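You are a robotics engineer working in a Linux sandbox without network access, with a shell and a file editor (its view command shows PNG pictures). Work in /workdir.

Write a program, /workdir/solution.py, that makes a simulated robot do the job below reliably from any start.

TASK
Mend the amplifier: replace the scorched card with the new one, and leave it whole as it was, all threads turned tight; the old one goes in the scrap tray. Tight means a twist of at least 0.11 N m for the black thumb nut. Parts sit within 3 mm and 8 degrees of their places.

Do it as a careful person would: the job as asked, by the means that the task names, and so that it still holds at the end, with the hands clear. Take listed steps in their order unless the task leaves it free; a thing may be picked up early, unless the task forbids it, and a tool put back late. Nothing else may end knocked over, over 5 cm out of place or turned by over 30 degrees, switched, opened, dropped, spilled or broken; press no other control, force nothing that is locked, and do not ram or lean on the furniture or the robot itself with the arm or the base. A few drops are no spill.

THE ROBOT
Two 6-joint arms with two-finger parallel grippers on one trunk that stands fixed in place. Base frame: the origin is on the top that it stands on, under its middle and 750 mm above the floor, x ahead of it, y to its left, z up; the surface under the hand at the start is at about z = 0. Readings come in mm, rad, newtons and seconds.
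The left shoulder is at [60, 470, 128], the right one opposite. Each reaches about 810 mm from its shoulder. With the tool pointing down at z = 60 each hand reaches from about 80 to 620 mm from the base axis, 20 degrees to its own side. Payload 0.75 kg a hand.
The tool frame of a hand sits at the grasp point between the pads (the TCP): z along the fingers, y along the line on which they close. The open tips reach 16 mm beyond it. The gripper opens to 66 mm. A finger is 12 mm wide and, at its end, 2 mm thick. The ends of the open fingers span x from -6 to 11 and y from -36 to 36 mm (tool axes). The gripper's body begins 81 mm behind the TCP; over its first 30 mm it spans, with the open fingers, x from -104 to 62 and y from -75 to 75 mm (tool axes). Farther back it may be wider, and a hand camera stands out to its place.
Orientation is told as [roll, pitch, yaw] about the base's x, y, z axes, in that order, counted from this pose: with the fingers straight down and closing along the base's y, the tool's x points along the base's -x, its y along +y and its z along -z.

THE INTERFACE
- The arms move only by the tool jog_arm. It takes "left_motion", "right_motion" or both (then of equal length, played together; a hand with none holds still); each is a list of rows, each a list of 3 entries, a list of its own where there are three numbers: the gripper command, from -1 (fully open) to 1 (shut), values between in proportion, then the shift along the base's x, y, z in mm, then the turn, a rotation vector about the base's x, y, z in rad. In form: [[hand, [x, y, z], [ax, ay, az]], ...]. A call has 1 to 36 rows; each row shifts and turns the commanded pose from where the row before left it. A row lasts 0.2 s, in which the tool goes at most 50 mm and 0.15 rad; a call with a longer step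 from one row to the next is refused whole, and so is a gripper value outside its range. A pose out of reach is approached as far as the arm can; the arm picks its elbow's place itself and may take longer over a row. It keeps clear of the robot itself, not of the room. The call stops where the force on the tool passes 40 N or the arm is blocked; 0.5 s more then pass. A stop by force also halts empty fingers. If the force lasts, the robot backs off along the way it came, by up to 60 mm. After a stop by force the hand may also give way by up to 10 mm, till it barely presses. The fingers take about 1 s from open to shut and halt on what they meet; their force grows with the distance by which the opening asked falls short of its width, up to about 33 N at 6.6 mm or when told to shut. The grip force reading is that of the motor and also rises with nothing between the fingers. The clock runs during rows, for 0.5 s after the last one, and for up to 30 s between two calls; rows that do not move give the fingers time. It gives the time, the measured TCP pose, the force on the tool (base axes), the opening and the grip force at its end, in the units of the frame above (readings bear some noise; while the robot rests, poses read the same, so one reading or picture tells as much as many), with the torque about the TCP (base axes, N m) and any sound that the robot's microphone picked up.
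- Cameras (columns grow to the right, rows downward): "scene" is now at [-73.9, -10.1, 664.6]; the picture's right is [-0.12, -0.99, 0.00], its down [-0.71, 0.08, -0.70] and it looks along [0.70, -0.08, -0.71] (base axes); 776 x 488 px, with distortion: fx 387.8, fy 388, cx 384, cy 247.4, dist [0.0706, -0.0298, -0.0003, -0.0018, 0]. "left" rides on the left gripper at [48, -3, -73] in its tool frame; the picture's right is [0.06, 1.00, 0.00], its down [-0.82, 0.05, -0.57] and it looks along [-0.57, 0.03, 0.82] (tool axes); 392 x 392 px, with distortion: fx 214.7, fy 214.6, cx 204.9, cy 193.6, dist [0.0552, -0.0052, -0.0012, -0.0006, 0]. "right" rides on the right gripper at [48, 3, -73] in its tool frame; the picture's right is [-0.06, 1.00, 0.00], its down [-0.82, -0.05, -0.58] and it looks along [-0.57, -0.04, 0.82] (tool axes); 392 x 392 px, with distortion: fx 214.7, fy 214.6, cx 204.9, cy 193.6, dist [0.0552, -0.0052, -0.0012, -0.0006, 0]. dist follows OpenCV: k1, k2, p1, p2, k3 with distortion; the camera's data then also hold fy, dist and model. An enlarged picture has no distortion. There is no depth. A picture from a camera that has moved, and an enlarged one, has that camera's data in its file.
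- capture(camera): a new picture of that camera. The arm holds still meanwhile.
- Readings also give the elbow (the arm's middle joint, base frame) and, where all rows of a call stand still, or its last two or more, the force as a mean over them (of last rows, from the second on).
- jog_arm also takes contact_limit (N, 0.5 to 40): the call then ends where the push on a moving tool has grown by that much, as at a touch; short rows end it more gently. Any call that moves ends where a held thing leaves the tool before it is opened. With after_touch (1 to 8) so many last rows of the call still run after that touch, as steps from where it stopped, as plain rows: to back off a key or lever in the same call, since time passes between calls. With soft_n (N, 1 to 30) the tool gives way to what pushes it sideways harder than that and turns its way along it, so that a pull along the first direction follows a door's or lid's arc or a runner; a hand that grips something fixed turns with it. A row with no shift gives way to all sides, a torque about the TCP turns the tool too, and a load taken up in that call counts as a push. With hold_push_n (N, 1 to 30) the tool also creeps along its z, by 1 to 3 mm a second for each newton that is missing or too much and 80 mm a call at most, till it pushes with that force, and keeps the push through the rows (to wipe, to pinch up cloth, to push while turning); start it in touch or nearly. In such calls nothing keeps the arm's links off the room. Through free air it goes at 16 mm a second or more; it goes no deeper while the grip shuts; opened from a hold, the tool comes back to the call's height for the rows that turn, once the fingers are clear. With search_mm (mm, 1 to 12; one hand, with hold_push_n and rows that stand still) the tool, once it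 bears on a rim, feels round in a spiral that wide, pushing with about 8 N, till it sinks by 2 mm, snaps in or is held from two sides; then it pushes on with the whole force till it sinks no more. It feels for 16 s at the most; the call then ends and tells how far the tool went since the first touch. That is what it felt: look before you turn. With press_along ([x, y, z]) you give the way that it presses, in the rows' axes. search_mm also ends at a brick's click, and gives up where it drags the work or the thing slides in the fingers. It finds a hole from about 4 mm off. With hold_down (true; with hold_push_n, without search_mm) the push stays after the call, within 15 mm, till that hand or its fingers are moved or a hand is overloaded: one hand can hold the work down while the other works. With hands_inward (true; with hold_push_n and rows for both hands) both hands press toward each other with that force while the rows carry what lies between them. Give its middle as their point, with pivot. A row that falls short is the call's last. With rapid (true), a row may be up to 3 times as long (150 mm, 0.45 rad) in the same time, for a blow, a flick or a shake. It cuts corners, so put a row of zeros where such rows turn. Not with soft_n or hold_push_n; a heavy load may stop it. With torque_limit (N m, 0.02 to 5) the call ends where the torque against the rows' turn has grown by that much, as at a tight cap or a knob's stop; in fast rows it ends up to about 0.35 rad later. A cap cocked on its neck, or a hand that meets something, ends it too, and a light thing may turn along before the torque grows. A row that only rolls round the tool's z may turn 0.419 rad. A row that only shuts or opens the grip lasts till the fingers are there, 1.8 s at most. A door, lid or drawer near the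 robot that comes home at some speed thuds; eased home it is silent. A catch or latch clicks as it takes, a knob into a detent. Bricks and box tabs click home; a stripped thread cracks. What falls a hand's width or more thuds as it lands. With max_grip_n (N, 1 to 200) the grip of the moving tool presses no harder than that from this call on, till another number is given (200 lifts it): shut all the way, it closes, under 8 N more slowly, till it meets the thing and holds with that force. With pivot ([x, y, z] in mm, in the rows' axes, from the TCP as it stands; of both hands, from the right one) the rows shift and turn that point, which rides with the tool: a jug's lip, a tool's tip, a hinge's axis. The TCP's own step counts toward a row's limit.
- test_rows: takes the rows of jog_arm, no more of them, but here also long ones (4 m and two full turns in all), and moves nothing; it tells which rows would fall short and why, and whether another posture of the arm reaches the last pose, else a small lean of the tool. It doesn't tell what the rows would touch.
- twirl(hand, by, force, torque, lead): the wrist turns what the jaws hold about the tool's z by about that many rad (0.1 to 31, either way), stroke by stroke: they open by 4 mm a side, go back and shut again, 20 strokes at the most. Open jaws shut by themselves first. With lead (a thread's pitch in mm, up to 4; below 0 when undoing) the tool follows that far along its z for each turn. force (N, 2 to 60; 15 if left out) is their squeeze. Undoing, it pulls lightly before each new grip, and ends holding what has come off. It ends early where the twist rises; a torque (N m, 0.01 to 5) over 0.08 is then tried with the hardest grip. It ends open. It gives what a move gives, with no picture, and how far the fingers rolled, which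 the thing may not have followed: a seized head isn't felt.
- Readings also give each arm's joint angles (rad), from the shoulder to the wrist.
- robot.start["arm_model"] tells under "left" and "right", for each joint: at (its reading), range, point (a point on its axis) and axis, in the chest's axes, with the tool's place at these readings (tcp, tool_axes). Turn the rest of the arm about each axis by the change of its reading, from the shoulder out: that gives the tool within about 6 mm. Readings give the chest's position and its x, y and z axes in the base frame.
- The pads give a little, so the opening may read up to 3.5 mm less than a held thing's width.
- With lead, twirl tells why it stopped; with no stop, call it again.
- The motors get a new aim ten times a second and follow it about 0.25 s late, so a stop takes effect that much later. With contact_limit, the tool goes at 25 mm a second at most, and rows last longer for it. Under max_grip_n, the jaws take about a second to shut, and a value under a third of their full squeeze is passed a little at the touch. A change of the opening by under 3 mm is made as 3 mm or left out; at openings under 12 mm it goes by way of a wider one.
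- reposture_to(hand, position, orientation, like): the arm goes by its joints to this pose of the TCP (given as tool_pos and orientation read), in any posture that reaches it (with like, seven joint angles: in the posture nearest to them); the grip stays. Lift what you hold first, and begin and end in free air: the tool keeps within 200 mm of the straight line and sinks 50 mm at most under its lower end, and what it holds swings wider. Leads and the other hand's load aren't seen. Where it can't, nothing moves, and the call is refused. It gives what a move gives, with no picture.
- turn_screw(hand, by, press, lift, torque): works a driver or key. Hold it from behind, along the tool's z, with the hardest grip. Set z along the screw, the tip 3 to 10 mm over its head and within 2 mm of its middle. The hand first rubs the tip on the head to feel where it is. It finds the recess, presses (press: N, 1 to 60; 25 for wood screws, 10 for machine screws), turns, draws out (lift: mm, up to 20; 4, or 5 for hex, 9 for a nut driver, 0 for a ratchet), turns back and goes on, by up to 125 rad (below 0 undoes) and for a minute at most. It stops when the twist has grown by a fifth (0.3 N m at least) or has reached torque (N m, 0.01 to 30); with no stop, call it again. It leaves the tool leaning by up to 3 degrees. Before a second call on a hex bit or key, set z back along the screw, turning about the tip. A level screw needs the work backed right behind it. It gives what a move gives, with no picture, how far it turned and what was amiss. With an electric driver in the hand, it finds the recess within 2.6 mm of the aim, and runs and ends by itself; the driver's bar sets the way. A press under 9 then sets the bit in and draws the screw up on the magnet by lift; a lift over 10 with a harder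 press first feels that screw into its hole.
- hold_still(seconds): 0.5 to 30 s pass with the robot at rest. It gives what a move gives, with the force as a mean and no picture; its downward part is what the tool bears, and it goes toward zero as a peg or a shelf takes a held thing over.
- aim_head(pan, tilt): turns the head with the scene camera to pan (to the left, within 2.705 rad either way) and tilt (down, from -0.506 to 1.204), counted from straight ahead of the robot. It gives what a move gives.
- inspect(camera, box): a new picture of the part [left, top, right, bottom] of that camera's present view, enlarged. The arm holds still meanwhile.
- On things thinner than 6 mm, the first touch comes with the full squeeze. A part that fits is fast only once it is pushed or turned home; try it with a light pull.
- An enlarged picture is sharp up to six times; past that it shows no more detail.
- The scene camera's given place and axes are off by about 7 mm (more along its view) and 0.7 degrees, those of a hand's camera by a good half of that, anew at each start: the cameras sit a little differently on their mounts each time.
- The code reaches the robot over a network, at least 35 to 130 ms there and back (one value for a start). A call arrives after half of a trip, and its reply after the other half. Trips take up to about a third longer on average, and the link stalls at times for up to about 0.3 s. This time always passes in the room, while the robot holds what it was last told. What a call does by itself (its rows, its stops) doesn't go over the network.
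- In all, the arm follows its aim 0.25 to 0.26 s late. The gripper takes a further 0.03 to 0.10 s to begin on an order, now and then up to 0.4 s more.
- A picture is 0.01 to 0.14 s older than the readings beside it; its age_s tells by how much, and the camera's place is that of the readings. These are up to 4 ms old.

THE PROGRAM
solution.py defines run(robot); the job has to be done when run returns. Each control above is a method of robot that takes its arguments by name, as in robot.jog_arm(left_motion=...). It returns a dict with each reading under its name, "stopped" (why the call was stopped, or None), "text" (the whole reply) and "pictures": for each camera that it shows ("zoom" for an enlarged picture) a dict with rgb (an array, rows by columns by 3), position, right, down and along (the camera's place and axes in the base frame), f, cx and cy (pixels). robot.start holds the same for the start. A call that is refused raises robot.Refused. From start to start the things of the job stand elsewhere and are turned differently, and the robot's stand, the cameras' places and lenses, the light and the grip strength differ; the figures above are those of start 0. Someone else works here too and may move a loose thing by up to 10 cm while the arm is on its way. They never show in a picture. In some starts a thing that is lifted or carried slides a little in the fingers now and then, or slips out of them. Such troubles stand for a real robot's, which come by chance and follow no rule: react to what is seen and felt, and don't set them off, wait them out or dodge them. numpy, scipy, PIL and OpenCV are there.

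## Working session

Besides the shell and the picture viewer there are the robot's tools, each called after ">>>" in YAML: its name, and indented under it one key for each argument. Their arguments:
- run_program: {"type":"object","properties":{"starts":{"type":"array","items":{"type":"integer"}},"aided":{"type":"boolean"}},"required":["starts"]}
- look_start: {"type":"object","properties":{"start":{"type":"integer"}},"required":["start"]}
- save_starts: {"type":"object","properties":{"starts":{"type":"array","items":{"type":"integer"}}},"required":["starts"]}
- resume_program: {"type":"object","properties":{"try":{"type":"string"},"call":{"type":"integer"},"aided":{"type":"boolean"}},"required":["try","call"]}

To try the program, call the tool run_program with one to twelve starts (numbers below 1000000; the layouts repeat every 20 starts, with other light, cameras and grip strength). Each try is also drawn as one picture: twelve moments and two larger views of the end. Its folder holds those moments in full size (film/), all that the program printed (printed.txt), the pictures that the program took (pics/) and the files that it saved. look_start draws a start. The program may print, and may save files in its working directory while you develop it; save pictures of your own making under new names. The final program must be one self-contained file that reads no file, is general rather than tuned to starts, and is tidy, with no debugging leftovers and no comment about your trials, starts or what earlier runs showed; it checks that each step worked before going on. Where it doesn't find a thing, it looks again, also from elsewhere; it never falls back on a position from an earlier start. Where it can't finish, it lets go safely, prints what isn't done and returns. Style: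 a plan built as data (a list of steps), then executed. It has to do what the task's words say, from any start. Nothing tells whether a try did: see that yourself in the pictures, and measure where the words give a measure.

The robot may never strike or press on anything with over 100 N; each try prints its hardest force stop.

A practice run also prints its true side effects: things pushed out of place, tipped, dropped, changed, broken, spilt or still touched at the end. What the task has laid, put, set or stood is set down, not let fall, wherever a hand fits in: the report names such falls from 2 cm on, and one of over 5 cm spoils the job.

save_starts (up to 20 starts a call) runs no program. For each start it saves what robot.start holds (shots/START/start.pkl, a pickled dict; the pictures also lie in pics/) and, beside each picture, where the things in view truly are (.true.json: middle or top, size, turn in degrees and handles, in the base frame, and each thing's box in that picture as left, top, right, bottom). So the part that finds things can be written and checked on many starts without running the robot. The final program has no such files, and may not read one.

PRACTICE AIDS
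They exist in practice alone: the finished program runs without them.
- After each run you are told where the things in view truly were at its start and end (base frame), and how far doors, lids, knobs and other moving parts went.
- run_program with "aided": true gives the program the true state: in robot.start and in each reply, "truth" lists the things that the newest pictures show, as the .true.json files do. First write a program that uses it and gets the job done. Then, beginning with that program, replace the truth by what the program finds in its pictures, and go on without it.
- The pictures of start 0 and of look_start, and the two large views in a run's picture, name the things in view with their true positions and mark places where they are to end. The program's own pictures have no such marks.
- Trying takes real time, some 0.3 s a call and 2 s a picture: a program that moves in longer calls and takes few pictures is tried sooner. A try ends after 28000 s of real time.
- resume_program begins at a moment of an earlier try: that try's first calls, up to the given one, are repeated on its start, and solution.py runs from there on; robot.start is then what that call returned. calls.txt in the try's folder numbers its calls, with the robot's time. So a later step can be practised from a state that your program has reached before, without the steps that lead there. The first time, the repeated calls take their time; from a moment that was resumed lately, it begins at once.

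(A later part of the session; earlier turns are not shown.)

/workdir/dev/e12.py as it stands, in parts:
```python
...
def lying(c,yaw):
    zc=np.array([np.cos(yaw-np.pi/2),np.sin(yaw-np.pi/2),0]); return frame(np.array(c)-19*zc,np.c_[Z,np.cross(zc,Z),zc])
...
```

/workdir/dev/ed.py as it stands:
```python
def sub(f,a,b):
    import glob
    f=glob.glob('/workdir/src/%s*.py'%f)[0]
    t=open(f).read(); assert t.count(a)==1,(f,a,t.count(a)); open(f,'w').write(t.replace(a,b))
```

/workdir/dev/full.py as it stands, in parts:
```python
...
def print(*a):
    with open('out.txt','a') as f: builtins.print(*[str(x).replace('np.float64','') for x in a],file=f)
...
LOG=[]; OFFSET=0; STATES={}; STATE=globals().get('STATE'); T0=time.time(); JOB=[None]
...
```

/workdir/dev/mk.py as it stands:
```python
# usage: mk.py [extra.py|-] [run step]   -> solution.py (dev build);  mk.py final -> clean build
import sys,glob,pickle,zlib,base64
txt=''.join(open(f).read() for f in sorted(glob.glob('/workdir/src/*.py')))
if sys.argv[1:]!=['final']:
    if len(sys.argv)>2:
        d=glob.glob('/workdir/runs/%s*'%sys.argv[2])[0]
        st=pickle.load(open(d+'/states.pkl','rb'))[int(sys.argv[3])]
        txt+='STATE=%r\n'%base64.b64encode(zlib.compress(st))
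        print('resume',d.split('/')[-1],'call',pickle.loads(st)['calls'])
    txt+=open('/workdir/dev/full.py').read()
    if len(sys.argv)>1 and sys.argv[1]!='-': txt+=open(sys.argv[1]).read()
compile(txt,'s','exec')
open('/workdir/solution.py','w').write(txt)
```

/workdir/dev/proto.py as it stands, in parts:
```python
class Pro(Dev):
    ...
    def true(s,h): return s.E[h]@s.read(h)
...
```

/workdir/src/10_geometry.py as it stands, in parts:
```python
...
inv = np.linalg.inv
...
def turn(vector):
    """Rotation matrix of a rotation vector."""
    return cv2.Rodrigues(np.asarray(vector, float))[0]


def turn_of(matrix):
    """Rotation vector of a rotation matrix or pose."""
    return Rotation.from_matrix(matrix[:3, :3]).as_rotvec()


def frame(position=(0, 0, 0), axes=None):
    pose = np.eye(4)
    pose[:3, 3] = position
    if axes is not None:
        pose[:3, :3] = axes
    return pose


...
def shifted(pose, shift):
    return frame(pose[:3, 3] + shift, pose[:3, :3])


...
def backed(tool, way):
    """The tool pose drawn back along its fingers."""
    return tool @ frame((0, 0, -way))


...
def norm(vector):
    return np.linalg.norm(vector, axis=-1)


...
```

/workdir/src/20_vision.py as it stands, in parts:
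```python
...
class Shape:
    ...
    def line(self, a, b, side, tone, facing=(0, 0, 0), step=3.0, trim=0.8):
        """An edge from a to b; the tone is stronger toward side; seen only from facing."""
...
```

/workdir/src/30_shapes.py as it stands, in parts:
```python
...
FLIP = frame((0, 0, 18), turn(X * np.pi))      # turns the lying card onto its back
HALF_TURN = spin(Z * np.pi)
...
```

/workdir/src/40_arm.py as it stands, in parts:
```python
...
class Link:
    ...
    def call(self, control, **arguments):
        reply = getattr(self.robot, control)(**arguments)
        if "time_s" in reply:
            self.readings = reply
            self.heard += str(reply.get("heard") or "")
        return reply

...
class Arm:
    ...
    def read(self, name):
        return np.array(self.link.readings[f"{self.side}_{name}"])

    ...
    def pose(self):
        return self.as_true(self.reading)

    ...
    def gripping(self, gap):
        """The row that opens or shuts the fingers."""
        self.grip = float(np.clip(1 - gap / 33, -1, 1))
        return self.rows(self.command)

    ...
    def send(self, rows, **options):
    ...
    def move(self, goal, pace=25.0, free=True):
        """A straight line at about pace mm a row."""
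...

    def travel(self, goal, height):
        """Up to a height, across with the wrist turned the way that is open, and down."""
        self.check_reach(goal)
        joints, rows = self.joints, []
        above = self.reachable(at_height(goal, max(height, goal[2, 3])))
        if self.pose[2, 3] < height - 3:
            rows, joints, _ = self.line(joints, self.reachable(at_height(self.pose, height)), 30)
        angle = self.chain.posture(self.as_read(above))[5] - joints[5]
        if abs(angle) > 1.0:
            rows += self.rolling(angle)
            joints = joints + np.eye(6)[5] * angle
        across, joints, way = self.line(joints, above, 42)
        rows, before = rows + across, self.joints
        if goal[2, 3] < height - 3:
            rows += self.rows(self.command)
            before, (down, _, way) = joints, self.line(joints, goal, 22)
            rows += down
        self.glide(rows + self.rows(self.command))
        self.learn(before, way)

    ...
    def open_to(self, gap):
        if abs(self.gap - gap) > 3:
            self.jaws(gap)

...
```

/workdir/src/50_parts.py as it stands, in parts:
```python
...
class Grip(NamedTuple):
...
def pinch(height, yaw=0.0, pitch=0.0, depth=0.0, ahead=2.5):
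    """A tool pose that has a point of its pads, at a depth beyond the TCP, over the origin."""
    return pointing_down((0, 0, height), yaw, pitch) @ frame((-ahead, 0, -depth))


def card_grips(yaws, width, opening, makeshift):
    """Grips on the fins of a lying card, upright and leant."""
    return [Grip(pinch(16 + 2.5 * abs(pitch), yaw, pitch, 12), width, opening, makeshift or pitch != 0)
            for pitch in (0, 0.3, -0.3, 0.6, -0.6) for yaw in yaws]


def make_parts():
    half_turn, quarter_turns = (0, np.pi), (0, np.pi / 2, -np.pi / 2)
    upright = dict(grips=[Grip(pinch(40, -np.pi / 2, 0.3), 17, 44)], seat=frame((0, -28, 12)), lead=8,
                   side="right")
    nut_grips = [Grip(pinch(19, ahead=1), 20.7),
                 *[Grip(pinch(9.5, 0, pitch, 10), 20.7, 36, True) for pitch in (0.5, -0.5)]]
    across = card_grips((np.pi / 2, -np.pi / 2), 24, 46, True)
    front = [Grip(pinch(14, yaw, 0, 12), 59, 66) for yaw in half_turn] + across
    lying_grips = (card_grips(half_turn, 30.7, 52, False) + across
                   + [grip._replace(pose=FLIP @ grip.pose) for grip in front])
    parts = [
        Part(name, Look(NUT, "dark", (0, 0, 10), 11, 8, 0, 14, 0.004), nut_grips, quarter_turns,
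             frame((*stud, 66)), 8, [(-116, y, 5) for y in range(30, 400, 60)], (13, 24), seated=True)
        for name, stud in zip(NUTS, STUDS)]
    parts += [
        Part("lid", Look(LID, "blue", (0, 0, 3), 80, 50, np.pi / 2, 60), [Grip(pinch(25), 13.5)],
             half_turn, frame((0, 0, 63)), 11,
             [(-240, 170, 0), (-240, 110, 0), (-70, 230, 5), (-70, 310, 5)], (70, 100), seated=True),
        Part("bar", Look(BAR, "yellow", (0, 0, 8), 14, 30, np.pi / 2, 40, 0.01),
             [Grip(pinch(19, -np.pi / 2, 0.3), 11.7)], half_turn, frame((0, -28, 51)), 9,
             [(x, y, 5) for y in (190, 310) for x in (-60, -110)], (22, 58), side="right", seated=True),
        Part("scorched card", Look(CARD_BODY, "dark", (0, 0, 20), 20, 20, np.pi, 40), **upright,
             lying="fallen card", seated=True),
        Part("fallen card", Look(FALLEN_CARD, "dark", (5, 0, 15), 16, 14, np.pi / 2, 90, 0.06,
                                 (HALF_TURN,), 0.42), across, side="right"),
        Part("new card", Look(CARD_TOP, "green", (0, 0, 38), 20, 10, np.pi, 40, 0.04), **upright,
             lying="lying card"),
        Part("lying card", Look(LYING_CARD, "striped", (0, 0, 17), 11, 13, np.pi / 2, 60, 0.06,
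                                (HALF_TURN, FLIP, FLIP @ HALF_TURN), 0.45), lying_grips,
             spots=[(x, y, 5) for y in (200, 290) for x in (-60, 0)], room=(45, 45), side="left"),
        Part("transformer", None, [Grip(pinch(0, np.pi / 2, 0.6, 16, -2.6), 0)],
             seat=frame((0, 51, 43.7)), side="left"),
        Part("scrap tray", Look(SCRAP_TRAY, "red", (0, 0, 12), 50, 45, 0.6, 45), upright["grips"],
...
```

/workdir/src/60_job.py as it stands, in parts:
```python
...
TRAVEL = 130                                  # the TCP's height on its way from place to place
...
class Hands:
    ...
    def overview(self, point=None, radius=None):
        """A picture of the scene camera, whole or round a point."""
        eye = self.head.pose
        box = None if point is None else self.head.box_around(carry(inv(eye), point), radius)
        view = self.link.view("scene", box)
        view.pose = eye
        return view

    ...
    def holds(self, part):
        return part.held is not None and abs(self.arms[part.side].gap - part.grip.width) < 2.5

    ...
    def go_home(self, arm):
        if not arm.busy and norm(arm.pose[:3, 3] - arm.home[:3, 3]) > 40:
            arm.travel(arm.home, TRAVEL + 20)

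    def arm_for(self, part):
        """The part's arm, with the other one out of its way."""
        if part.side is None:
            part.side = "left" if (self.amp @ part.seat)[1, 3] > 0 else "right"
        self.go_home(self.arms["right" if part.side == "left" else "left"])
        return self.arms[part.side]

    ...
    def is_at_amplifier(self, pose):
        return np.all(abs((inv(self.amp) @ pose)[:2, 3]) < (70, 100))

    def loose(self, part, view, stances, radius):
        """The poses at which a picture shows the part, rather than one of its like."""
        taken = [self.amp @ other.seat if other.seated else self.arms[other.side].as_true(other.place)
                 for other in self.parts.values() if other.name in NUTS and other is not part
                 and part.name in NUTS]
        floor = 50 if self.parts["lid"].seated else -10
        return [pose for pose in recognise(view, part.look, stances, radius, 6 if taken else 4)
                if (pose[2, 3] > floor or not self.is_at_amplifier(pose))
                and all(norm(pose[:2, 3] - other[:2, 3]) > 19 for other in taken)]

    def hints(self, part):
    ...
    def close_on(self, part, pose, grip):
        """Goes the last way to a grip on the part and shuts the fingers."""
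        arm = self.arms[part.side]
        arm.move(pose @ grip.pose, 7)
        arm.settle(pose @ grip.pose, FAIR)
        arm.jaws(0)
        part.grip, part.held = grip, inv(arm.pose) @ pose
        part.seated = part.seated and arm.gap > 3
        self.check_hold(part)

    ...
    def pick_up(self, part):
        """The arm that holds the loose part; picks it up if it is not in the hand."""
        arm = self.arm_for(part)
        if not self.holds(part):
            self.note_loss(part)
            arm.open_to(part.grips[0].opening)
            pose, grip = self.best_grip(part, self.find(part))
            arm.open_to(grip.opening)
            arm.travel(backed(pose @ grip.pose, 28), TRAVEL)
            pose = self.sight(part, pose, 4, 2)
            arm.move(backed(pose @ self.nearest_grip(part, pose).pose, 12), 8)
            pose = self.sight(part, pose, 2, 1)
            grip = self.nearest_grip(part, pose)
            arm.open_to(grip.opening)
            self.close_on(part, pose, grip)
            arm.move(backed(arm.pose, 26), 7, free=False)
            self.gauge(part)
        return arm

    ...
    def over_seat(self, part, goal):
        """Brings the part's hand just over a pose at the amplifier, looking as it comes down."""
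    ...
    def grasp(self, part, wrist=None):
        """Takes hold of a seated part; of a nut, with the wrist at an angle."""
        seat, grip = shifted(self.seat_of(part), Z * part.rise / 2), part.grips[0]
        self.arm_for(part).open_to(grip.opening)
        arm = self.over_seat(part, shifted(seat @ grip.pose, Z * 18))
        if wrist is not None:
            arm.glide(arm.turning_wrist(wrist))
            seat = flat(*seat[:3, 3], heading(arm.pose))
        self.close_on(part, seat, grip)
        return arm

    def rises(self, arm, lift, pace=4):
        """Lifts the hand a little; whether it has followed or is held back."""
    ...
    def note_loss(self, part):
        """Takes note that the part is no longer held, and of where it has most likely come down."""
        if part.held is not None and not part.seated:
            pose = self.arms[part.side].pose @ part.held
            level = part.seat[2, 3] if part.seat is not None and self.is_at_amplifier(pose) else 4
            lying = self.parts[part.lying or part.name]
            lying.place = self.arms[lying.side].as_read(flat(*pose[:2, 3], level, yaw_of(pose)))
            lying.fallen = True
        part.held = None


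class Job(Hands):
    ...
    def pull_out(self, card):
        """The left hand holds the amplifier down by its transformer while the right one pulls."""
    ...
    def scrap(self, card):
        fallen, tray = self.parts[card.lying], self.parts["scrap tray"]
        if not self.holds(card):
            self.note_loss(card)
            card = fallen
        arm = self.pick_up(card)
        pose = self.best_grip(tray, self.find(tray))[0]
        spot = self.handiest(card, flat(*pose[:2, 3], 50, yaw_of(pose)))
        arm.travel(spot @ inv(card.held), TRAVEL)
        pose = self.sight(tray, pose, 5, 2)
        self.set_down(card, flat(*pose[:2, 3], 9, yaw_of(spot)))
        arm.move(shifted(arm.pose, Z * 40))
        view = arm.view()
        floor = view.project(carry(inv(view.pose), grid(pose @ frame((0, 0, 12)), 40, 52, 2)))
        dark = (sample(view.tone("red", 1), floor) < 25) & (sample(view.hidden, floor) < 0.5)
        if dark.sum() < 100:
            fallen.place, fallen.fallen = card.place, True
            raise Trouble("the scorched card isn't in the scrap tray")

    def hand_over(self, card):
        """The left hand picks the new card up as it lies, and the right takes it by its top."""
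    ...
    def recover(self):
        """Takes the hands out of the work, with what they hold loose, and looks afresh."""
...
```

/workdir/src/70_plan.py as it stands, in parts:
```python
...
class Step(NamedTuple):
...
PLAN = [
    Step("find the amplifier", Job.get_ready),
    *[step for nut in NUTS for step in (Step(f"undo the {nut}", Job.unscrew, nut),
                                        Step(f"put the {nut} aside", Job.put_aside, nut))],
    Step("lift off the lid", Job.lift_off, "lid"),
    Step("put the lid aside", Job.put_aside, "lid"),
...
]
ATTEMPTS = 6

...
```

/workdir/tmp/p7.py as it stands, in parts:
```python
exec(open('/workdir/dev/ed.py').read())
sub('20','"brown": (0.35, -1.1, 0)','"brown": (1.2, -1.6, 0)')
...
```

```bash
cd /workdir && python3 - <<'E'
import json,glob
for d in sorted(glob.glob('/workdir/shots/*'),key=lambda s:int(s.split('/')[-1])):
    fs=glob.glob(d+'/pics/*scene*.true.json')
    T=json.load(open(fs[0])); T=T if isinstance(T,list) else T.get('things',T)
    a=[t for t in T if 'bench' in t['name']][0]
    print(d.split('/')[-1],[(t['name'][:14],round(t['centre'][0]-a['centre'][0]),round(t['centre'][1]-a['centre'][1]),t['size']) for t in T if not any(k in t['name'] for k in('lid','nut','card','scrap','bench','repair'))])
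print([t for t in T if 'repair' in t['name']])
E
cat dev/x2.py
```

```text
ATTEMPTS=1
def _card(job,name='new card'):
    job.link.call('hold_still',seconds=0.5); job.overview(); 
    T=LOG[-1][3].get('truth') or job.link.readings.get('truth',[])
    return [t for t in T if t['name']==name]
def _drop(job):
    rng=np.random.default_rng(int(abs(job.amp[0,3])*1000)); p=job.parts['lying card']
    for k in range(4):
        arm=job.hold(p); goal=HANDOVER@inv(p.held@LYING)
        glide=Arm.glide
        def g(self,rows):
            n=int(rng.integers(3,len(rows))); self.grip=-0.3
            rows=rows[:n]+[[-0.3,*r[1:]] for r in rows[n:]]; print('drop at row',n,'of',len(rows)); glide(self,rows)
        Arm.glide=g
        try: arm.travel(goal,160)
        except Trouble as e: print(e)
        Arm.glide=glide; job.recover()
        T=_card(job); print('LANDED',T)
        if not T: return
        c=np.array(T[0]['centre'])
        job.overview(c,170)
        try: job.find(p); continue
        except Trouble as e: print(e)
def _look(job,c):
    arm=job.arms['left']; arm.jaws(52)
    for yaw in (0,1.3,-1.3):
        for z in (130,60,42):
            arm.travel(arm.reachable(pointing_down((c[0],c[1],c[2]-14+z),yaw)),130 if z==130 and yaw==0 else 0); job.hand_view(arm,c,111 if z==130 else 55); print(ncalls(),'look',yaw,z)
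def _drop(job):
    rng=np.random.default_rng(int(abs(job.amp[0,3])*1000)); p=job.parts['lying card']
    for k in range(4):
        arm=job.hold(p); goal=HANDOVER@inv(p.held@LYING)
        glide=Arm.glide
        def g(self,rows):
            n=int(rng.integers(3,len(rows))); self.grip=-0.3
            rows=rows[:n]+[[-0.3,*r[1:]] for r in rows[n:]]; print('drop at row',n,'of',len(rows)); glide(self,rows)
        Arm.glide=g
        try: arm.travel(goal,160)
        except Trouble as e: print(str(e)[:60])
        Arm.glide=glide; job.recover()
        T=_card(job); print('LANDED',T)
        if not T: return
        c=np.array(T[0]['centre']); job.overview(c,170); print(ncalls(),'scene')
        arm.travel(arm.reachable(pointing_down((c[0],c[1],130))),130); v=job.hand_view(arm,c,111)
        F=recognise(v,p.look,flat(c[0],c[1],c[2]-9),60)
        if not F or max(float(f.split('/')[1]) for f in FITS)<0.68: return _look(job,c)
        p.place=arm.as_read(F[0])
DEVPLAN=[PLAN[0],Step('drop',_drop)]Traceback (most recent call last):
  File "<stdin>", line 6, in <module>
KeyError: 'size'
```

```bash
cd /workdir && python3 - <<'E'
import json,glob
for d in sorted(glob.glob('/workdir/shots/*'),key=lambda s:int(s.split('/')[-1])):
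    fs=glob.glob(d+'/pics/*scene*.true.json')
    T=json.load(open(fs[0])); T=T if isinstance(T,list) else T.get('things',T)
    a=[t for t in T if 'bench' in t['name']][0]
    print(d.split('/')[-1],[(t['name'][:18],round(t['centre'][0]-a['centre'][0]),round(t['centre'][1]-a['centre'][1])) for t in T if 'centre' in t and not any(k in t['name'] for k in('lid','nut','card','scrap','bench','repair'))])
print([t for t in T if 'repair' in t['name'] or 'leaf' in t['name']])
E
```

```text
0 [('amplifier leaflet', 261, -209), ('team t-shirt', 267, 242)]
1 [('amplifier leaflet', 269, -264), ('team t-shirt', 267, 242)]
2 [('amplifier leaflet', 270, -185), ('team t-shirt', 267, 243)]
3 [('amplifier leaflet', 270, -157), ('team t-shirt', 267, 242)]
4 [('amplifier leaflet', 275, -158), ('team t-shirt', 267, 243)]
5 [('amplifier leaflet', 262, -137), ('team t-shirt', 267, 242)]
6 [('team t-shirt', 267, 242), ('amplifier leaflet', 267, -173)]
7 [('amplifier leaflet', 264, -218), ('team t-shirt', 267, 242)]
8 [('amplifier leaflet', 291, -194), ('team t-shirt', 267, 242)]
9 [('amplifier leaflet', 282, -141), ('team t-shirt', 268, 242)]
10 [('amplifier leaflet', 267, -245), ('team t-shirt', 267, 242)]
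11 [('amplifier leaflet', 264, -217), ('team t-shirt', 267, 242)]
12 [('amplifier leaflet', 255, -265), ('team t-shirt', 267, 242)]
13 [('amplifier leaflet', 259, -240), ('team t-shirt', 267, 242)]
14 [('amplifier leaflet', 277, -182), ('team t-shirt', 267, 242)]
15 [('amplifier leaflet', 267, -155), ('team t-shirt', 267, 242)]
16 [('amplifier leaflet', 254, -159), ('team t-shirt', 267, 242)]
17 [('amplifier leaflet', 283, -216), ('team t-shirt', 267, 242)]
18 [('amplifier leaflet', 255, -142), ('team t-shirt', 267, 242)]
19 [('amplifier leaflet', 265, -123), ('team t-shirt', 267, 242)]
[{'name': 'repair tray', 'centre': [330.0, 20.0, 7.0], 'size': [840.0, 280.0, 13.0], 'yaw': -90.0, 'tilt': 0, 'foot_top_z': [0.0, 13.0], 'box': [206, 255, 662, 455]}, {'name': 'amplifier leaflet', 'centre': [600.0, -103.0, 133.0], 'size': [420.0, 193.0, 265.0], 'yaw': -93.0, 'tilt': 0, 'foot_top_z': [0.0, 265.0], 'box': [395, 143, 590, 299]}]
```

```bash
cd /workdir && cp -r src tmp/src_027 && cat > tmp/e1.py <<'E'
exec(open('/workdir/dev/ed.py').read())
sub('50','''    front = [Grip(pinch(14, yaw, 0, 12), 59, 66) for yaw in half_turn] + across
    lying_grips = (card_grips(half_turn, 30.7, 52, False) + across
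                   + [grip._replace(pose=FLIP @ grip.pose) for grip in front])
''','''    front = card_grips(half_turn, 30.7, 39, False) + across
    lying_grips = (card_grips(half_turn, 30.7, 52, False) + across
                   + [grip._replace(pose=FLIP @ grip.pose) for grip in front])
''')
sub('50','(HALF_TURN,), 0.42), across','(HALF_TURN,)), across')
sub('40','def travel(self, goal, height):','def travel(self, goal, height, pace=22.0):')
sub('40','self.line(joints, goal, 22)','self.line(joints, goal, pace)')
sub('60','''            arm.travel(backed(pose @ grip.pose, 28), TRAVEL)
''','''            arm.travel(backed(pose @ grip.pose, 28), TRAVEL, 9 if part.fallen else 22)
''')
sub('60','''    def loose(self, part, view''','''    def is_at_leaflet(self, pose):
        """Whether a pose is behind the tray on the right, where the parts are only pictured."""
        x, y = (inv(self.amp) @ pose)[:2, 3]
        return x > 145 and y < 30

    def loose(self, part, view''')
sub('60','''                if (pose[2, 3] > floor or not self.is_at_amplifier(pose))
''','''                if (pose[2, 3] > floor or not self.is_at_amplifier(pose))
                and not self.is_at_leaflet(pose)
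''')
sub('60','''        part.grip, part.held = grip, inv(arm.pose) @ pose
        part.seated = part.seated and arm.gap > 3
''','''        part.grip, part.held = grip, inv(arm.pose) @ pose
        part.seated = part.seated and arm.gap > 3
''')
sub('60','''        self.arm_for(part).open_to(grip.opening)
        arm = self.over_seat(part, shifted(seat @ grip.pose, Z * 18))
''','''        self.arm_for(part).open_to(grip.opening)
        arm = self.over_seat(part, shifted(seat @ grip.pose, Z * (18 + part.lead * part.fallen)))
        part.seated = not part.fallen
''')
sub('60','''        self.close_on(part, seat, grip)
        return arm
''','''        self.close_on(part, seat, grip)
        part.seated, part.fallen = True, False
        return arm
''')
sub('60','''            lying.fallen = True
        part.held = None
''','''            if part.lying and not part.fallen:      # a card may have dropped into the socket
                part.seated = part.fallen = norm((pose - self.amp @ part.seat)[:2, 3]) < 15
            lying.fallen = True
        part.held = None
''')
sub('60','''            self.note_loss(card)
            card = fallen
''','''            self.note_loss(card)
            self.pull_out(card)
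        card = card if self.holds(card) else fallen
''')
sub('70','ATTEMPTS = 6','ATTEMPTS = 8')
E
python3 tmp/e1.py && grep -n "def plug_in" -A 16 src/60_job.py && grep -n "def scrap" -A 10 src/60_job.py
```

```text
482:    def plug_in(self, card):
483-        arm = self.arms[card.side]
484-        if card.seated:
485-            self.grasp(card)
486-        else:
487-            if not self.holds(card):
488-                self.note_loss(card)
489-                self.hand_over(card)
490-            self.over_seat(card, self.aim(card, card.lead + 12))
491-            self.gauge(card)
492-            arm.move(self.aim(card, card.lead + 3), 8)
493-            self.fix(arm)
494-            self.link.heard = ""
495-            self.engage(card)
496-        for force in range(5, 31, 2):
497-            arm.push(shifted(arm.pose, -Z * 0.5), -Z * force)
498-            if "snap" in self.link.heard:
444:    def scrap(self, card):
445-        fallen, tray = self.parts[card.lying], self.parts["scrap tray"]
446-        if not self.holds(card):
447-            self.note_loss(card)
448-            self.pull_out(card)
449-        card = card if self.holds(card) else fallen
450-        arm = self.pick_up(card)
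451-        pose = self.best_grip(tray, self.find(tray))[0]
452-        spot = self.handiest(card, flat(*pose[:2, 3], 50, yaw_of(pose)))
453-        arm.travel(spot @ inv(card.held), TRAVEL)
454-        pose = self.sight(tray, pose, 5, 2)
```

```bash
cd /workdir && cat > dev/x5.py <<'E'
ATTEMPTS=3
def _seen(job):
    job.link.call('hold_still',seconds=0.5); job.overview()
    return [(t['centre'],t['yaw'],t['tilt']) for t in LOG[-1][3].get('truth',[]) if t['name']=='new card']
def _take(job):
    card=job.parts['new card']
    if not job.holds(card):
        job.note_loss(card); job.hand_over(card)
    print('TAKEN held',card.held[:3,3],np.degrees(turn_of(card.held@card.grips[0].pose)),_seen(job))
def _drop(job):
    card=job.parts['new card']; arm=job.arms['right']
    if job.holds(card):
        rng=np.random.default_rng(int(abs(arm.pose[0,3])*1000))
        job.go_home(job.arms['left'])
        arm.move(frame(arm.pose[:3,3]+(rng.uniform(-20,10),rng.uniform(0,60),-20),turn(rng.normal(0,.2,3))@arm.pose[:3,:3]))
        arm.send(arm.gripping(36)); job.recover(); print('LANDED',_seen(job))
DEVPLAN=[PLAN[0]]+[Step('take',_take),Step('drop',_drop)]*3+[Step('take',_take)]
E
python3 dev/mk.py dev/x5.py
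```

```text
(no output)
```

>>> run_program:
  starts: [46,52,55,41,43,45]
  aided: true

```text
start 46: the program ran to its end; ended at 499 s after 197 calls; force stops 0; side effects: ps card is still touched; picture: runs/028_start46/film.png
truly, at the start (base frame, mm): amplifier lid middle [340.0, 20.0, 76.0], turned -90.0 degrees; new card middle [295.0, 247.0, 14.0], turned 7.0 degrees; black thumb nut middle [289.0, 101.0, 73.0], turned -90.0 degrees; black thumb nut middle [391.0, 101.0, 73.0], turned -90.0 degrees; black thumb nut middle [289.0, -61.0, 73.0], turned -90.0 degrees; black thumb nut middle [391.0, -61.0, 73.0], turned -90.0 degrees; scrap top [390.0, -250.0, 9.0], turned -90.0 degrees; bench amplifier middle [335.0, 20.0, 40.0], turned -90.0 degrees; repair tray middle [330.0, 20.0, 7.0], turned -90.0 degrees; scrap tray middle [390.0, -250.0, 16.0], turned -90.0 degrees; amplifier leaflet middle [602.0, -153.0, 133.0], turned -88.0 degrees; team t-shirt middle [602.0, 262.0, 44.0], its own corners (two of the hem, then the upper outer ends) [[509.0, 255.0, 3.0], [612.0, 281.0, 2.0], [521.0, 138.0, 12.0], [534.0, 322.0, 1.0]], the middle of its top edge [711.0, 231.0, 4.0], 12% lying open
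truly, at the end (base frame, mm): amplifier lid middle [340.0, 20.0, 76.0], turned -90.0 degrees; new card middle [223.0, -443.0, 171.0], turned 0.0 degrees; black thumb nut middle [289.0, 101.0, 73.0], turned -90.0 degrees; black thumb nut middle [391.0, 101.0, 73.0], turned -90.0 degrees; black thumb nut middle [289.0, -61.0, 73.0], turned -90.0 degrees; black thumb nut middle [391.0, -61.0, 73.0], turned -90.0 degrees; scrap top [390.0, -250.0, 9.0], turned -90.0 degrees; scrap tray middle [390.0, -250.0, 16.0], turned -90.0 degrees

start 52: the program ran to its end; ended at 404 s after 207 calls; force stops 0; side effects: ps card is still touched; picture: runs/028_start52/film.png
truly, at the start (base frame, mm): amplifier lid middle [340.0, 20.0, 76.0], turned -90.0 degrees; new card middle [398.0, 153.0, 14.0], turned 157.0 degrees; black thumb nut middle [289.0, 101.0, 73.0], turned -90.0 degrees; black thumb nut middle [391.0, 101.0, 73.0], turned -90.0 degrees; black thumb nut middle [289.0, -61.0, 73.0], turned -90.0 degrees; black thumb nut middle [391.0, -61.0, 73.0], turned -90.0 degrees; scrap top [390.0, -250.0, 9.0], turned -90.0 degrees; bench amplifier middle [335.0, 20.0, 40.0], turned -90.0 degrees; repair tray middle [330.0, 20.0, 7.0], turned -90.0 degrees; scrap tray middle [390.0, -250.0, 16.0], turned -90.0 degrees; amplifier leaflet middle [590.0, -245.0, 133.0], turned -88.0 degrees; team t-shirt middle [602.0, 262.0, 44.0], its own corners (two of the hem, then the upper outer ends) [[509.0, 255.0, 3.0], [612.0, 281.0, 2.0], [521.0, 138.0, 12.0], [534.0, 322.0, 1.0]], the middle of its top edge [711.0, 231.0, 4.0], 12% lying open
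truly, at the end (base frame, mm): amplifier lid middle [340.0, 20.0, 76.0], turned -90.0 degrees; new card middle [180.0, 5.0, 133.0], turned -4.0 degrees; black thumb nut middle [289.0, 101.0, 73.0], turned -90.0 degrees; black thumb nut middle [391.0, 101.0, 73.0], turned -90.0 degrees; black thumb nut middle [391.0, -61.0, 73.0], turned -90.0 degrees; scrap top [390.0, -250.0, 9.0], turned -90.0 degrees; bench amplifier middle [335.0, 20.0, 40.0], turned -90.0 degrees; repair tray middle [330.0, 20.0, 7.0], turned -90.0 degrees; scrap tray middle [390.0, -250.0, 16.0], turned -90.0 degrees

start 55: the program ran to its end; ended at 399 s after 196 calls; force stops 0; side effects: none; picture: runs/028_start55/film.png
truly, at the start (base frame, mm): amplifier lid middle [340.0, 20.0, 76.0], turned -90.0 degrees; new card middle [436.0, 83.0, 14.0], turned 107.0 degrees; black thumb nut middle [289.0, 101.0, 73.0], turned -90.0 degrees; black thumb nut middle [391.0, 101.0, 73.0], turned -90.0 degrees; black thumb nut middle [289.0, -61.0, 73.0], turned -90.0 degrees; black thumb nut middle [391.0, -61.0, 73.0], turned -90.0 degrees; scrap top [390.0, -250.0, 9.0], turned -90.0 degrees; scrap tray middle [390.0, -250.0, 16.0], turned -90.0 degrees; bench amplifier middle [335.0, 20.0, 40.0], turned -90.0 degrees; repair tray middle [330.0, 20.0, 7.0], turned -90.0 degrees; amplifier leaflet middle [602.0, -135.0, 133.0], turned -92.0 degrees; team t-shirt middle [602.0, 262.0, 44.0], its own corners (two of the hem, then the upper outer ends) [[509.0, 255.0, 3.0], [612.0, 281.0, 2.0], [521.0, 138.0, 12.0], [534.0, 322.0, 1.0]], the middle of its top edge [711.0, 231.0, 4.0], 12% lying open
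truly, at the end (base frame, mm): amplifier lid middle [340.0, 20.0, 76.0], turned -90.0 degrees; new card middle [230.0, -384.0, 24.0], turned -7.0 degrees; black thumb nut middle [289.0, 101.0, 73.0], turned -90.0 degrees; black thumb nut middle [391.0, 101.0, 73.0], turned -90.0 degrees; black thumb nut middle [289.0, -61.0, 73.0], turned -90.0 degrees; black thumb nut middle [391.0, -61.0, 73.0], turned -90.0 degrees; scrap top [390.0, -250.0, 9.0], turned -90.0 degrees; scrap tray middle [390.0, -250.0, 16.0], turned -90.0 degrees; team t-shirt middle [602.0, 262.0, 44.0], its own corners (two of the hem, then the upper outer ends) [[509.0, 255.0, 3.0], [612.0, 281.0, 2.0], [521.0, 138.0, 12.0], [534.0, 322.0, 1.0]], the middle of its top edge [711.0, 231.0, 4.0], 12% lying open
GAVE UP at take

start 41: the program ran to its end; ended at 389 s after 203 calls; force stops 0; side effects: none; picture: runs/028_start41/film.png
truly, at the start (base frame, mm): amplifier lid middle [340.0, 70.0, 76.0], turned -90.0 degrees; new card middle [322.0, 261.0, 14.0], turned 135.0 degrees; black thumb nut middle [289.0, 151.0, 73.0], turned -90.0 degrees; black thumb nut middle [391.0, 151.0, 73.0], turned -90.0 degrees; black thumb nut middle [289.0, -11.0, 73.0], turned -90.0 degrees; black thumb nut middle [391.0, -11.0, 73.0], turned -90.0 degrees; scrap top [390.0, -200.0, 9.0], turned -90.0 degrees; bench amplifier middle [335.0, 70.0, 40.0], turned -90.0 degrees; scrap tray middle [390.0, -200.0, 16.0], turned -90.0 degrees; repair tray middle [330.0, 70.0, 7.0], turned -90.0 degrees; amplifier leaflet middle [604.0, -194.0, 133.0], turned -90.0 degrees; team t-shirt middle [602.0, 312.0, 44.0], its own corners (two of the hem, then the upper outer ends)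 [[509.0, 305.0, 3.0], [612.0, 331.0, 2.0], [521.0, 188.0, 12.0], [534.0, 372.0, 1.0]], the middle of its top edge [711.0, 281.0, 4.0], 12% lying open
truly, at the end (base frame, mm): amplifier lid middle [340.0, 70.0, 76.0], turned -90.0 degrees; new card middle [236.0, 471.0, 17.0], turned 40.0 degrees; black thumb nut middle [289.0, 151.0, 73.0], turned -90.0 degrees; black thumb nut middle [391.0, 151.0, 73.0], turned -90.0 degrees; black thumb nut middle [289.0, -11.0, 73.0], turned -90.0 degrees; black thumb nut middle [391.0, -11.0, 73.0], turned -90.0 degrees; scrap top [390.0, -200.0, 9.0], turned -90.0 degrees; scrap tray middle [390.0, -200.0, 16.0], turned -90.0 degrees; bench amplifier middle [335.0, 70.0, 40.0], turned -90.0 degrees; team t-shirt middle [602.0, 312.0, 44.0], its own corners (two of the hem, then the upper outer ends) [[509.0, 305.0, 3.0], [612.0, 331.0, 2.0], [521.0, 188.0, 12.0], [534.0, 372.0, 1.0]], the middle of its top edge [711.0, 281.0, 4.0], 12% lying open; repair tray middle [330.0, 70.0, 7.0], turned -90.0 degrees
GAVE UP at take

start 43: the program ran to its end; ended at 578 s after 250 calls; force stops 0; side effects: ps card is still touched; picture: runs/028_start43/film.png
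truly, at the start (base frame, mm): amplifier lid middle [340.0, 20.0, 76.0], turned -90.0 degrees; new card middle [430.0, 255.0, 14.0], turned 4.0 degrees; black thumb nut middle [289.0, 101.0, 73.0], turned -90.0 degrees; black thumb nut middle [391.0, 101.0, 73.0], turned -90.0 degrees; black thumb nut middle [289.0, -61.0, 73.0], turned -90.0 degrees; black thumb nut middle [391.0, -61.0, 73.0], turned -90.0 degrees; scrap top [390.0, -250.0, 9.0], turned -90.0 degrees; bench amplifier middle [335.0, 20.0, 40.0], turned -90.0 degrees; scrap tray middle [390.0, -250.0, 16.0], turned -90.0 degrees; repair tray middle [330.0, 20.0, 7.0], turned -90.0 degrees; amplifier leaflet middle [605.0, -137.0, 133.0], turned -86.0 degrees; team t-shirt middle [602.0, 262.0, 44.0], its own corners (two of the hem, then the upper outer ends) [[509.0, 255.0, 3.0], [612.0, 281.0, 2.0], [521.0, 138.0, 12.0], [534.0, 322.0, 1.0]], the middle of its top edge [711.0, 231.0, 4.0], 12% lying open
truly, at the end (base frame, mm): amplifier lid middle [340.0, 20.0, 76.0], turned -90.0 degrees; new card middle [195.0, -14.0, 137.0], turned -2.0 degrees; black thumb nut middle [289.0, 101.0, 73.0], turned -90.0 degrees; black thumb nut middle [391.0, 101.0, 73.0], turned -90.0 degrees; black thumb nut middle [289.0, -61.0, 73.0], turned -90.0 degrees; black thumb nut middle [391.0, -61.0, 73.0], turned -90.0 degrees; scrap top [390.0, -250.0, 9.0], turned -90.0 degrees; bench amplifier middle [335.0, 20.0, 40.0], turned -90.0 degrees; repair tray middle [330.0, 20.0, 7.0], turned -90.0 degrees; scrap tray middle [390.0, -250.0, 16.0], turned -90.0 degrees; amplifier leaflet middle [605.0, -137.0, 133.0], turned -86.0 degrees

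start 45: the program ran to its end; ended at 420 s after 181 calls; force stops 0; side effects: ps card is still touched; picture: runs/028_start45/film.png
truly, at the start (base frame, mm): amplifier lid middle [340.0, 20.0, 76.0], turned -90.0 degrees; new card middle [315.0, 237.0, 14.0], turned -171.0 degrees; black thumb nut middle [289.0, 101.0, 73.0], turned -90.0 degrees; black thumb nut middle [391.0, 101.0, 73.0], turned -90.0 degrees; black thumb nut middle [289.0, -61.0, 73.0], turned -90.0 degrees; black thumb nut middle [391.0, -61.0, 73.0], turned -90.0 degrees; scrap top [390.0, -250.0, 9.0], turned -90.0 degrees; bench amplifier middle [335.0, 20.0, 40.0], turned -90.0 degrees; repair tray middle [330.0, 20.0, 7.0], turned -90.0 degrees; scrap tray middle [390.0, -250.0, 16.0], turned -90.0 degrees; amplifier leaflet middle [597.0, -117.0, 133.0], turned -86.0 degrees; team t-shirt middle [602.0, 262.0, 44.0], its own corners (two of the hem, then the upper outer ends) [[509.0, 255.0, 3.0], [612.0, 281.0, 2.0], [521.0, 138.0, 12.0], [534.0, 322.0, 1.0]], the middle of its top edge [711.0, 231.0, 4.0], 12% lying open
truly, at the end (base frame, mm): amplifier lid middle [340.0, 20.0, 76.0], turned -90.0 degrees; new card middle [191.0, 9.0, 140.0], turned 179.0 degrees; black thumb nut middle [289.0, 101.0, 73.0], turned -90.0 degrees; black thumb nut middle [391.0, 101.0, 73.0], turned -90.0 degrees; black thumb nut middle [289.0, -61.0, 73.0], turned -90.0 degrees; black thumb nut middle [391.0, -61.0, 73.0], turned -90.0 degrees; scrap top [390.0, -250.0, 9.0], turned -90.0 degrees; bench amplifier middle [335.0, 20.0, 40.0], turned -90.0 degrees; repair tray middle [330.0, 20.0, 7.0], turned -90.0 degrees; scrap tray middle [390.0, -250.0, 16.0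], turned -90.0 degrees; amplifier leaflet middle [597.0, -117.0, 133.0], turned -86.0 degrees
```

```bash
cd /workdir; for s in 46 52 55 41 43 45; do echo "--- $s"; grep "TAKEN\|LANDED\|Trouble\|STOPPED\|  grip \|SOUND" runs/028_start$s/out.txt | sed 's/  */ /g; s/\[ /[/g; s/ \]/]/g' | sed 's/ q6 .* gap/ gap/; s/F \[[^]]*\]//' | cut -c1-160; done
```

```text
--- 46
27 grip l [307.7 239.2 33.8] gap 30.9  est [308.4 236. 5.9] true [295. 247. 14.] y8 t90
39 grip r [204.9 -7.1 160.2] gap 16.8  est [199.7 21. 132.7] true [191. 14. 146.] y0 t45
TAKEN held [-7.9 -0.1 39.4] [0.1 0.3 0.2] [([191.0, 14.0, 146.0], 1.0, 45)]
LANDED [([181.0, 80.0, 16.0], 41.0, 102)]
71 grip l [178.5 75.6 34.2] gap 30.9  est [184. 74.5 25.8] true [180. 79. 16.] y41 t101
83 grip r [200.4 -4.7 157.4] gap 16.8  est [201.3 23.4 129.2] true [190. 16. 143.] y-180 t47
TAKEN held [-9.7 -0.3 38.8] [0.3 0.5 0.4] [([190.0, 16.0, 143.0], -180.0, 47)]
LANDED [([167.0, 95.0, 9.0], -90.0, 90)]
121 grip l [169.4 87.9 28.8] gap 30.9  est [172.6 87.3 0.4] true [168. 95. 9.] y-90 t90
137 grip r [206.5 -7.4 153.4] gap 16.8  est [201.6 21.5 127.] true [193. 14. 139.] y0 t46
TAKEN held [-8.6 0.2 39.3] [-0.5 0.2 0.2] [([193.0, 14.0, 140.0], 1.0, 47)]
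LANDED [([173.0, 120.0, 11.0], 60.0, 95)]
170 grip l [174.9 116.7 31.2] gap 30.9  est [177.8 115.5 20.8] true [173. 120. 11.] y60 t95
183 grip r [202.6 -5.4 154.8] gap 16.8  est [204.9 22.6 127.7] true [194. 15. 140.] y180 t47
Trouble while trying to take: the new card isn't seen where it should be
TAKEN held [-8.5 -0.6 38.] [0.4 0.4 0.2] [([223.0, -443.0, 171.0], 0.0, 15)]
--- 52
27 grip l [411.5 160.2 34.2] gap 30.7  est [411. 157.2 6.1] true [399. 153. 14.] y157 t90
40 grip r [191.3 -14.4 153.4] gap 16.8  est [189.4 13.5 125.2] true [181. 3. 139.] y-4 t44
TAKEN held [-5.3 0.1 40.] [-0.1 -1.1 -0.2] [([181.0, 3.0, 139.0], -4.0, 44)]
48 SOUND thud
LANDED [([152.0, 48.0, 9.0], -4.0, 90)]
72 grip l [156.8 50.4 28.3] gap 30.7  est [156.2 52.2 19.] true [152. 48. 9.] y-4 t90
83 grip r [181.1 -12.3 158.1] gap 16.8  est [184.7 13.6 127.6] true [178. 4. 141.] y175 t42
TAKEN held [-10.1 -0. 39.2] [0.2 0.1 -0.4] [([178.0, 3.0, 141.0], 175.0, 42)]
LANDED [([175.0, 122.0, 14.0], 175.0, 91)]
115 grip l [167. 113.9 28.7] gap 30.7  est [170.9 117.8 20.] true [173. 122. 14.] y175 t90
128 grip r [188. -10.2 151.3] gap 17.0  est [190.7 16.7 122.4] true [185. 7. 135.] y177 t44
TAKEN held [-10.3 -0.2 39.1] [0.5 -0.3 -0.3] [([185.0, 7.0, 135.0], 177.0, 44)]
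LANDED [([200.0, 45.0, 18.0], -168.0, 87)]
160 grip l [200. 46.4 37.3] gap 23.8  est [199.7 50.1 9.] true [200. 44. 18.] y-168 t87
Trouble while trying to take: there is no room for the lying card
187 grip l [285.4 215.4 34.4] gap 30.7  est [289.7 216.1 6.] true [288. 217. 14.] y-92 t90
202 grip r [190.8 -12.7 147.4] gap 16.8  est [187.3 15.5 120.2] true [180. 5. 133.] y-4 t44
TAKEN held [-4. 0.3 40.4] [-0.5 -0.8 0.1] [([180.0, 5.0, 133.0], -4.0, 44)]
--- 55
32 grip l [447.1 93.6 35.] gap 30.9  est [449.9 93.3 5.7] true [435. 84. 14.] y107 t90
43 STOPPED stopped in row 2 (left hand): the held thing left the tool; the comman
43 grip r [194.2 -9.2 151.4] gap 17.0  est [191.5 17.4 122.4] true [188. -3. 137.] y-2 t40
TAKEN held [-8.9 0.2 39.1] [-0.9 0.9 1.3] [([188.0, -4.0, 137.0], -1.0, 40)]
LANDED [([104.0, 108.0, 9.0], 76.0, 90)]
74 grip l [114.8 116.6 28.6] gap 30.9  est [116.7 117. 1.1] true [105. 109. 9.] y76 t90
85 grip r [195.6 -6.7 151.8] gap 16.8  est [192.8 20.7 123.9] true [189. 0. 139.] y0 t44
TAKEN held [-8.4 0.4 38.9] [-1. 0.6 1.] [([190.0, 0.0, 140.0], 0.0, 44)]
LANDED [([170.0, 74.0, 11.0], 38.0, 93)]
117 grip l [169.3 92. 29.7] gap 30.9  est [171.7 89.3 20.3] true [170. 74. 11.] y38 t93
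128 grip r [188.9 -6.7 151.9] gap 16.8  est [192.1 21.2 123.8] true [188. -2. 136.] y180 t45
Trouble while trying to take: the new card isn't seen where it should be
TAKEN held [-9.7 -0.4 38.5] [0.2 -0.3 -0.1] [([230.0, -456.0, 170.0], 0.0, 18)]
144 SOUND thud
LANDED [([230.0, -384.0, 24.0], -7.0, 0)]
Trouble while trying to take: row 1 steps farther than a row can; nothing moved
Trouble while trying to take: row 1 steps farther than a row can; nothing moved
Trouble while trying to take: row 1 steps farther than a row can; nothing moved
--- 41
27 grip l [326.8 262.1 33.1] gap 30.8  est [327.8 262.9 5.3] true [322. 261. 14.] y135 t90
40 grip r [198.5 -8.9 158.1] gap 16.8  est [196.2 19.1 130.2] true [197. 6. 142.] y0 t43
TAKEN held [-9.6 0.2 38.1] [-0.4 -0.3 0.3] [([197.0, 6.0, 143.0], 0.0, 44)]
LANDED [([222.0, 97.0, 14.0], -36.0, 90)]
72 grip l [225.8 103.3 33.1] gap 30.8  est [225.6 100.4 24.] true [221. 98. 14.] y-36 t90
84 grip r [195.2 -9.5 151.6] gap 16.8  est [198.9 17.8 123.] true [195. 8. 141.] y-180 t45
TAKEN held [-9.1 -0.3 38.7] [0.5 -0.1 0.5] [([195.0, 9.0, 141.0], -180.0, 45)]
LANDED [([180.0, 46.0, 16.0], -161.0, 92)]
115 grip l [168. 51.9 31.6] gap 30.8  est [180.4 53.6 6.6] true [179. 46. 16.] y-162 t91
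127 grip r [198.7 -5.6 156.8] gap 16.8  est [197. 22.7 128.8] true [198. 10. 140.] y1 t45
TAKEN held [-10.7 0.2 38.4] [-0.5 -0.5 0.7] [([198.0, 10.0, 141.0], 1.0, 45)]
LANDED [([202.0, 98.0, 17.0], 25.0, 85)]
163 grip l [202.7 101.2 38.] gap 24.0  est [200.8 102. 27.1] true [202. 97. 17.] y25 t85
Trouble while trying to take: there is no room for the lying card
172 STOPPED stopped in row 15 (left hand): the held thing left the tool; the comma
172 SOUND thud
Trouble while trying to take: stopped in row 15 (left hand): the held thing left the tool; the commanded pose is now the measured one
Trouble while trying to take: the lying card isn't seen where it should be
--- 43
27 grip l [432.5 265.7 33.7] gap 30.9  est [432.5 263.9 5.8] true [431. 254. 14.] y4 t90
38 grip r [195.9 -8.8 159.6] gap 16.8  est [191.8 18.4 130.5] true [190. -11. 136.] y-2 t44
TAKEN held [-10.9 0.1 39.4] [-0.1 -0. 0.3] [([190.0, -11.0, 136.0], -1.0, 43)]
LANDED [([164.0, 24.0, 10.0], -49.0, 86)]
Trouble while trying to take: the lying card isn't seen where it should be
90 grip l [167. 45.3 31.2] gap 30.9  est [165.9 44.3 19.8] true [164. 24. 11.] y-49 t86
102 grip r [198.5 -13.2 150.2] gap 16.8  est [201.4 14.2 121.3] true [193. -9. 139.] y179 t45
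TAKEN held [-6.6 0.1 38.9] [-0.2 0.5 0.1] [([193.0, -10.0, 139.0], 179.0, 45)]
LANDED [([185.0, 110.0, 18.0], -114.0, 111)]
134 grip l [167.1 132.1 29.8] gap 30.9  est [178.8 131.5 4.3] true [185. 110. 18.] y-114 t111
147 grip r [196.7 -9.3 159.6] gap 16.8  est [193.4 18.8 131.] true [192. -11. 136.] y-2 t45
TAKEN held [-12.8 0.2 39.1] [-0.4 -0.8 0.3] [([193.0, -11.0, 137.0], -2.0, 46)]
LANDED [([175.0, 54.0, 14.0], 44.0, 91)]
181 grip l [159.1 72.3 29.8] gap 30.9  est [164.2 73.2 19.9] true [174. 53. 14.] y44 t90
184 STOPPED stopped in row 20 (left hand): the held thing left the tool; the comma
184 SOUND thud
Trouble while trying to take: stopped in row 20 (left hand): the held thing left the tool; the commanded pose is now the measured one
208 grip l [192.7 -114.2 42.8] gap 30.9  est [191.8 -115.2 12.4] true [192. -138. 19.] y-177 t90
Trouble while trying to take: there is no room for the lying card
233 grip l [276.4 229.3 32.2] gap 30.9  est [279.5 229.2 5.6] true [286. 214. 14.] y-91 t90
245 grip r [197.6 -11. 159.8] gap 16.8  est [195.5 15.1 129.4] true [194. -14. 137.] y-2 t41
TAKEN held [-12. 0.2 38.3] [-0.3 -0.1 0.3] [([195.0, -14.0, 137.0], -2.0, 42)]
--- 45
28 grip l [319.8 241.8 32.9] gap 30.8  est [320.2 240.3 5.3] true [315. 237. 14.] y-171 t90
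40 grip r [196.6 -9.6 152.1] gap 16.7  est [193.1 18.4 124.7] true [192. 10. 139.] y0 t45
TAKEN held [-10.5 0.3 38.8] [-0.5 0.2 -0.] [([192.0, 11.0, 140.0], 0.0, 45)]
LANDED [([171.0, 82.0, 11.0], 67.0, 95)]
72 grip l [164.3 80.9 28.7] gap 30.8  est [168.1 81.5 19.5] true [170. 81. 11.] y66 t95
84 grip r [195.9 -8.7 148.4] gap 16.7  est [198.4 19.7 121.5] true [193. 11. 137.] y180 t45
TAKEN held [-7.7 -0.1 38.6] [0.5 0.8 -0.5] [([193.0, 11.0, 137.0], 180.0, 45)]
LANDED [([173.0, 49.0, 11.0], -175.0, 91)]
116 grip l [174.1 51.4 29.] gap 30.8  est [176.7 52.6 1.6] true [172. 50. 11.] y-175 t90
130 grip r [197.9 -8. 156.8] gap 16.7  est [194.1 18.3 128.] true [193. 11. 144.] y0 t43
TAKEN held [-9.8 0.1 38.7] [0.2 0.8 -0.4] [([193.0, 11.0, 144.0], 0.0, 43)]
138 SOUND thud
LANDED [([166.0, 112.0, 11.0], -16.0, 88)]
164 grip l [169.4 112.9 29.6] gap 30.8  est [171.2 115.2 20.] true [166. 113. 11.] y-16 t89
176 grip r [193.8 -9.1 151.5] gap 16.7  est [196. 19. 124.6] true [191. 10. 140.] y179 t45
TAKEN held [-8.1 -0.1 37.7] [0.4 0.3 -0.2] [([191.0, 9.0, 140.0], 179.0, 45)]
```

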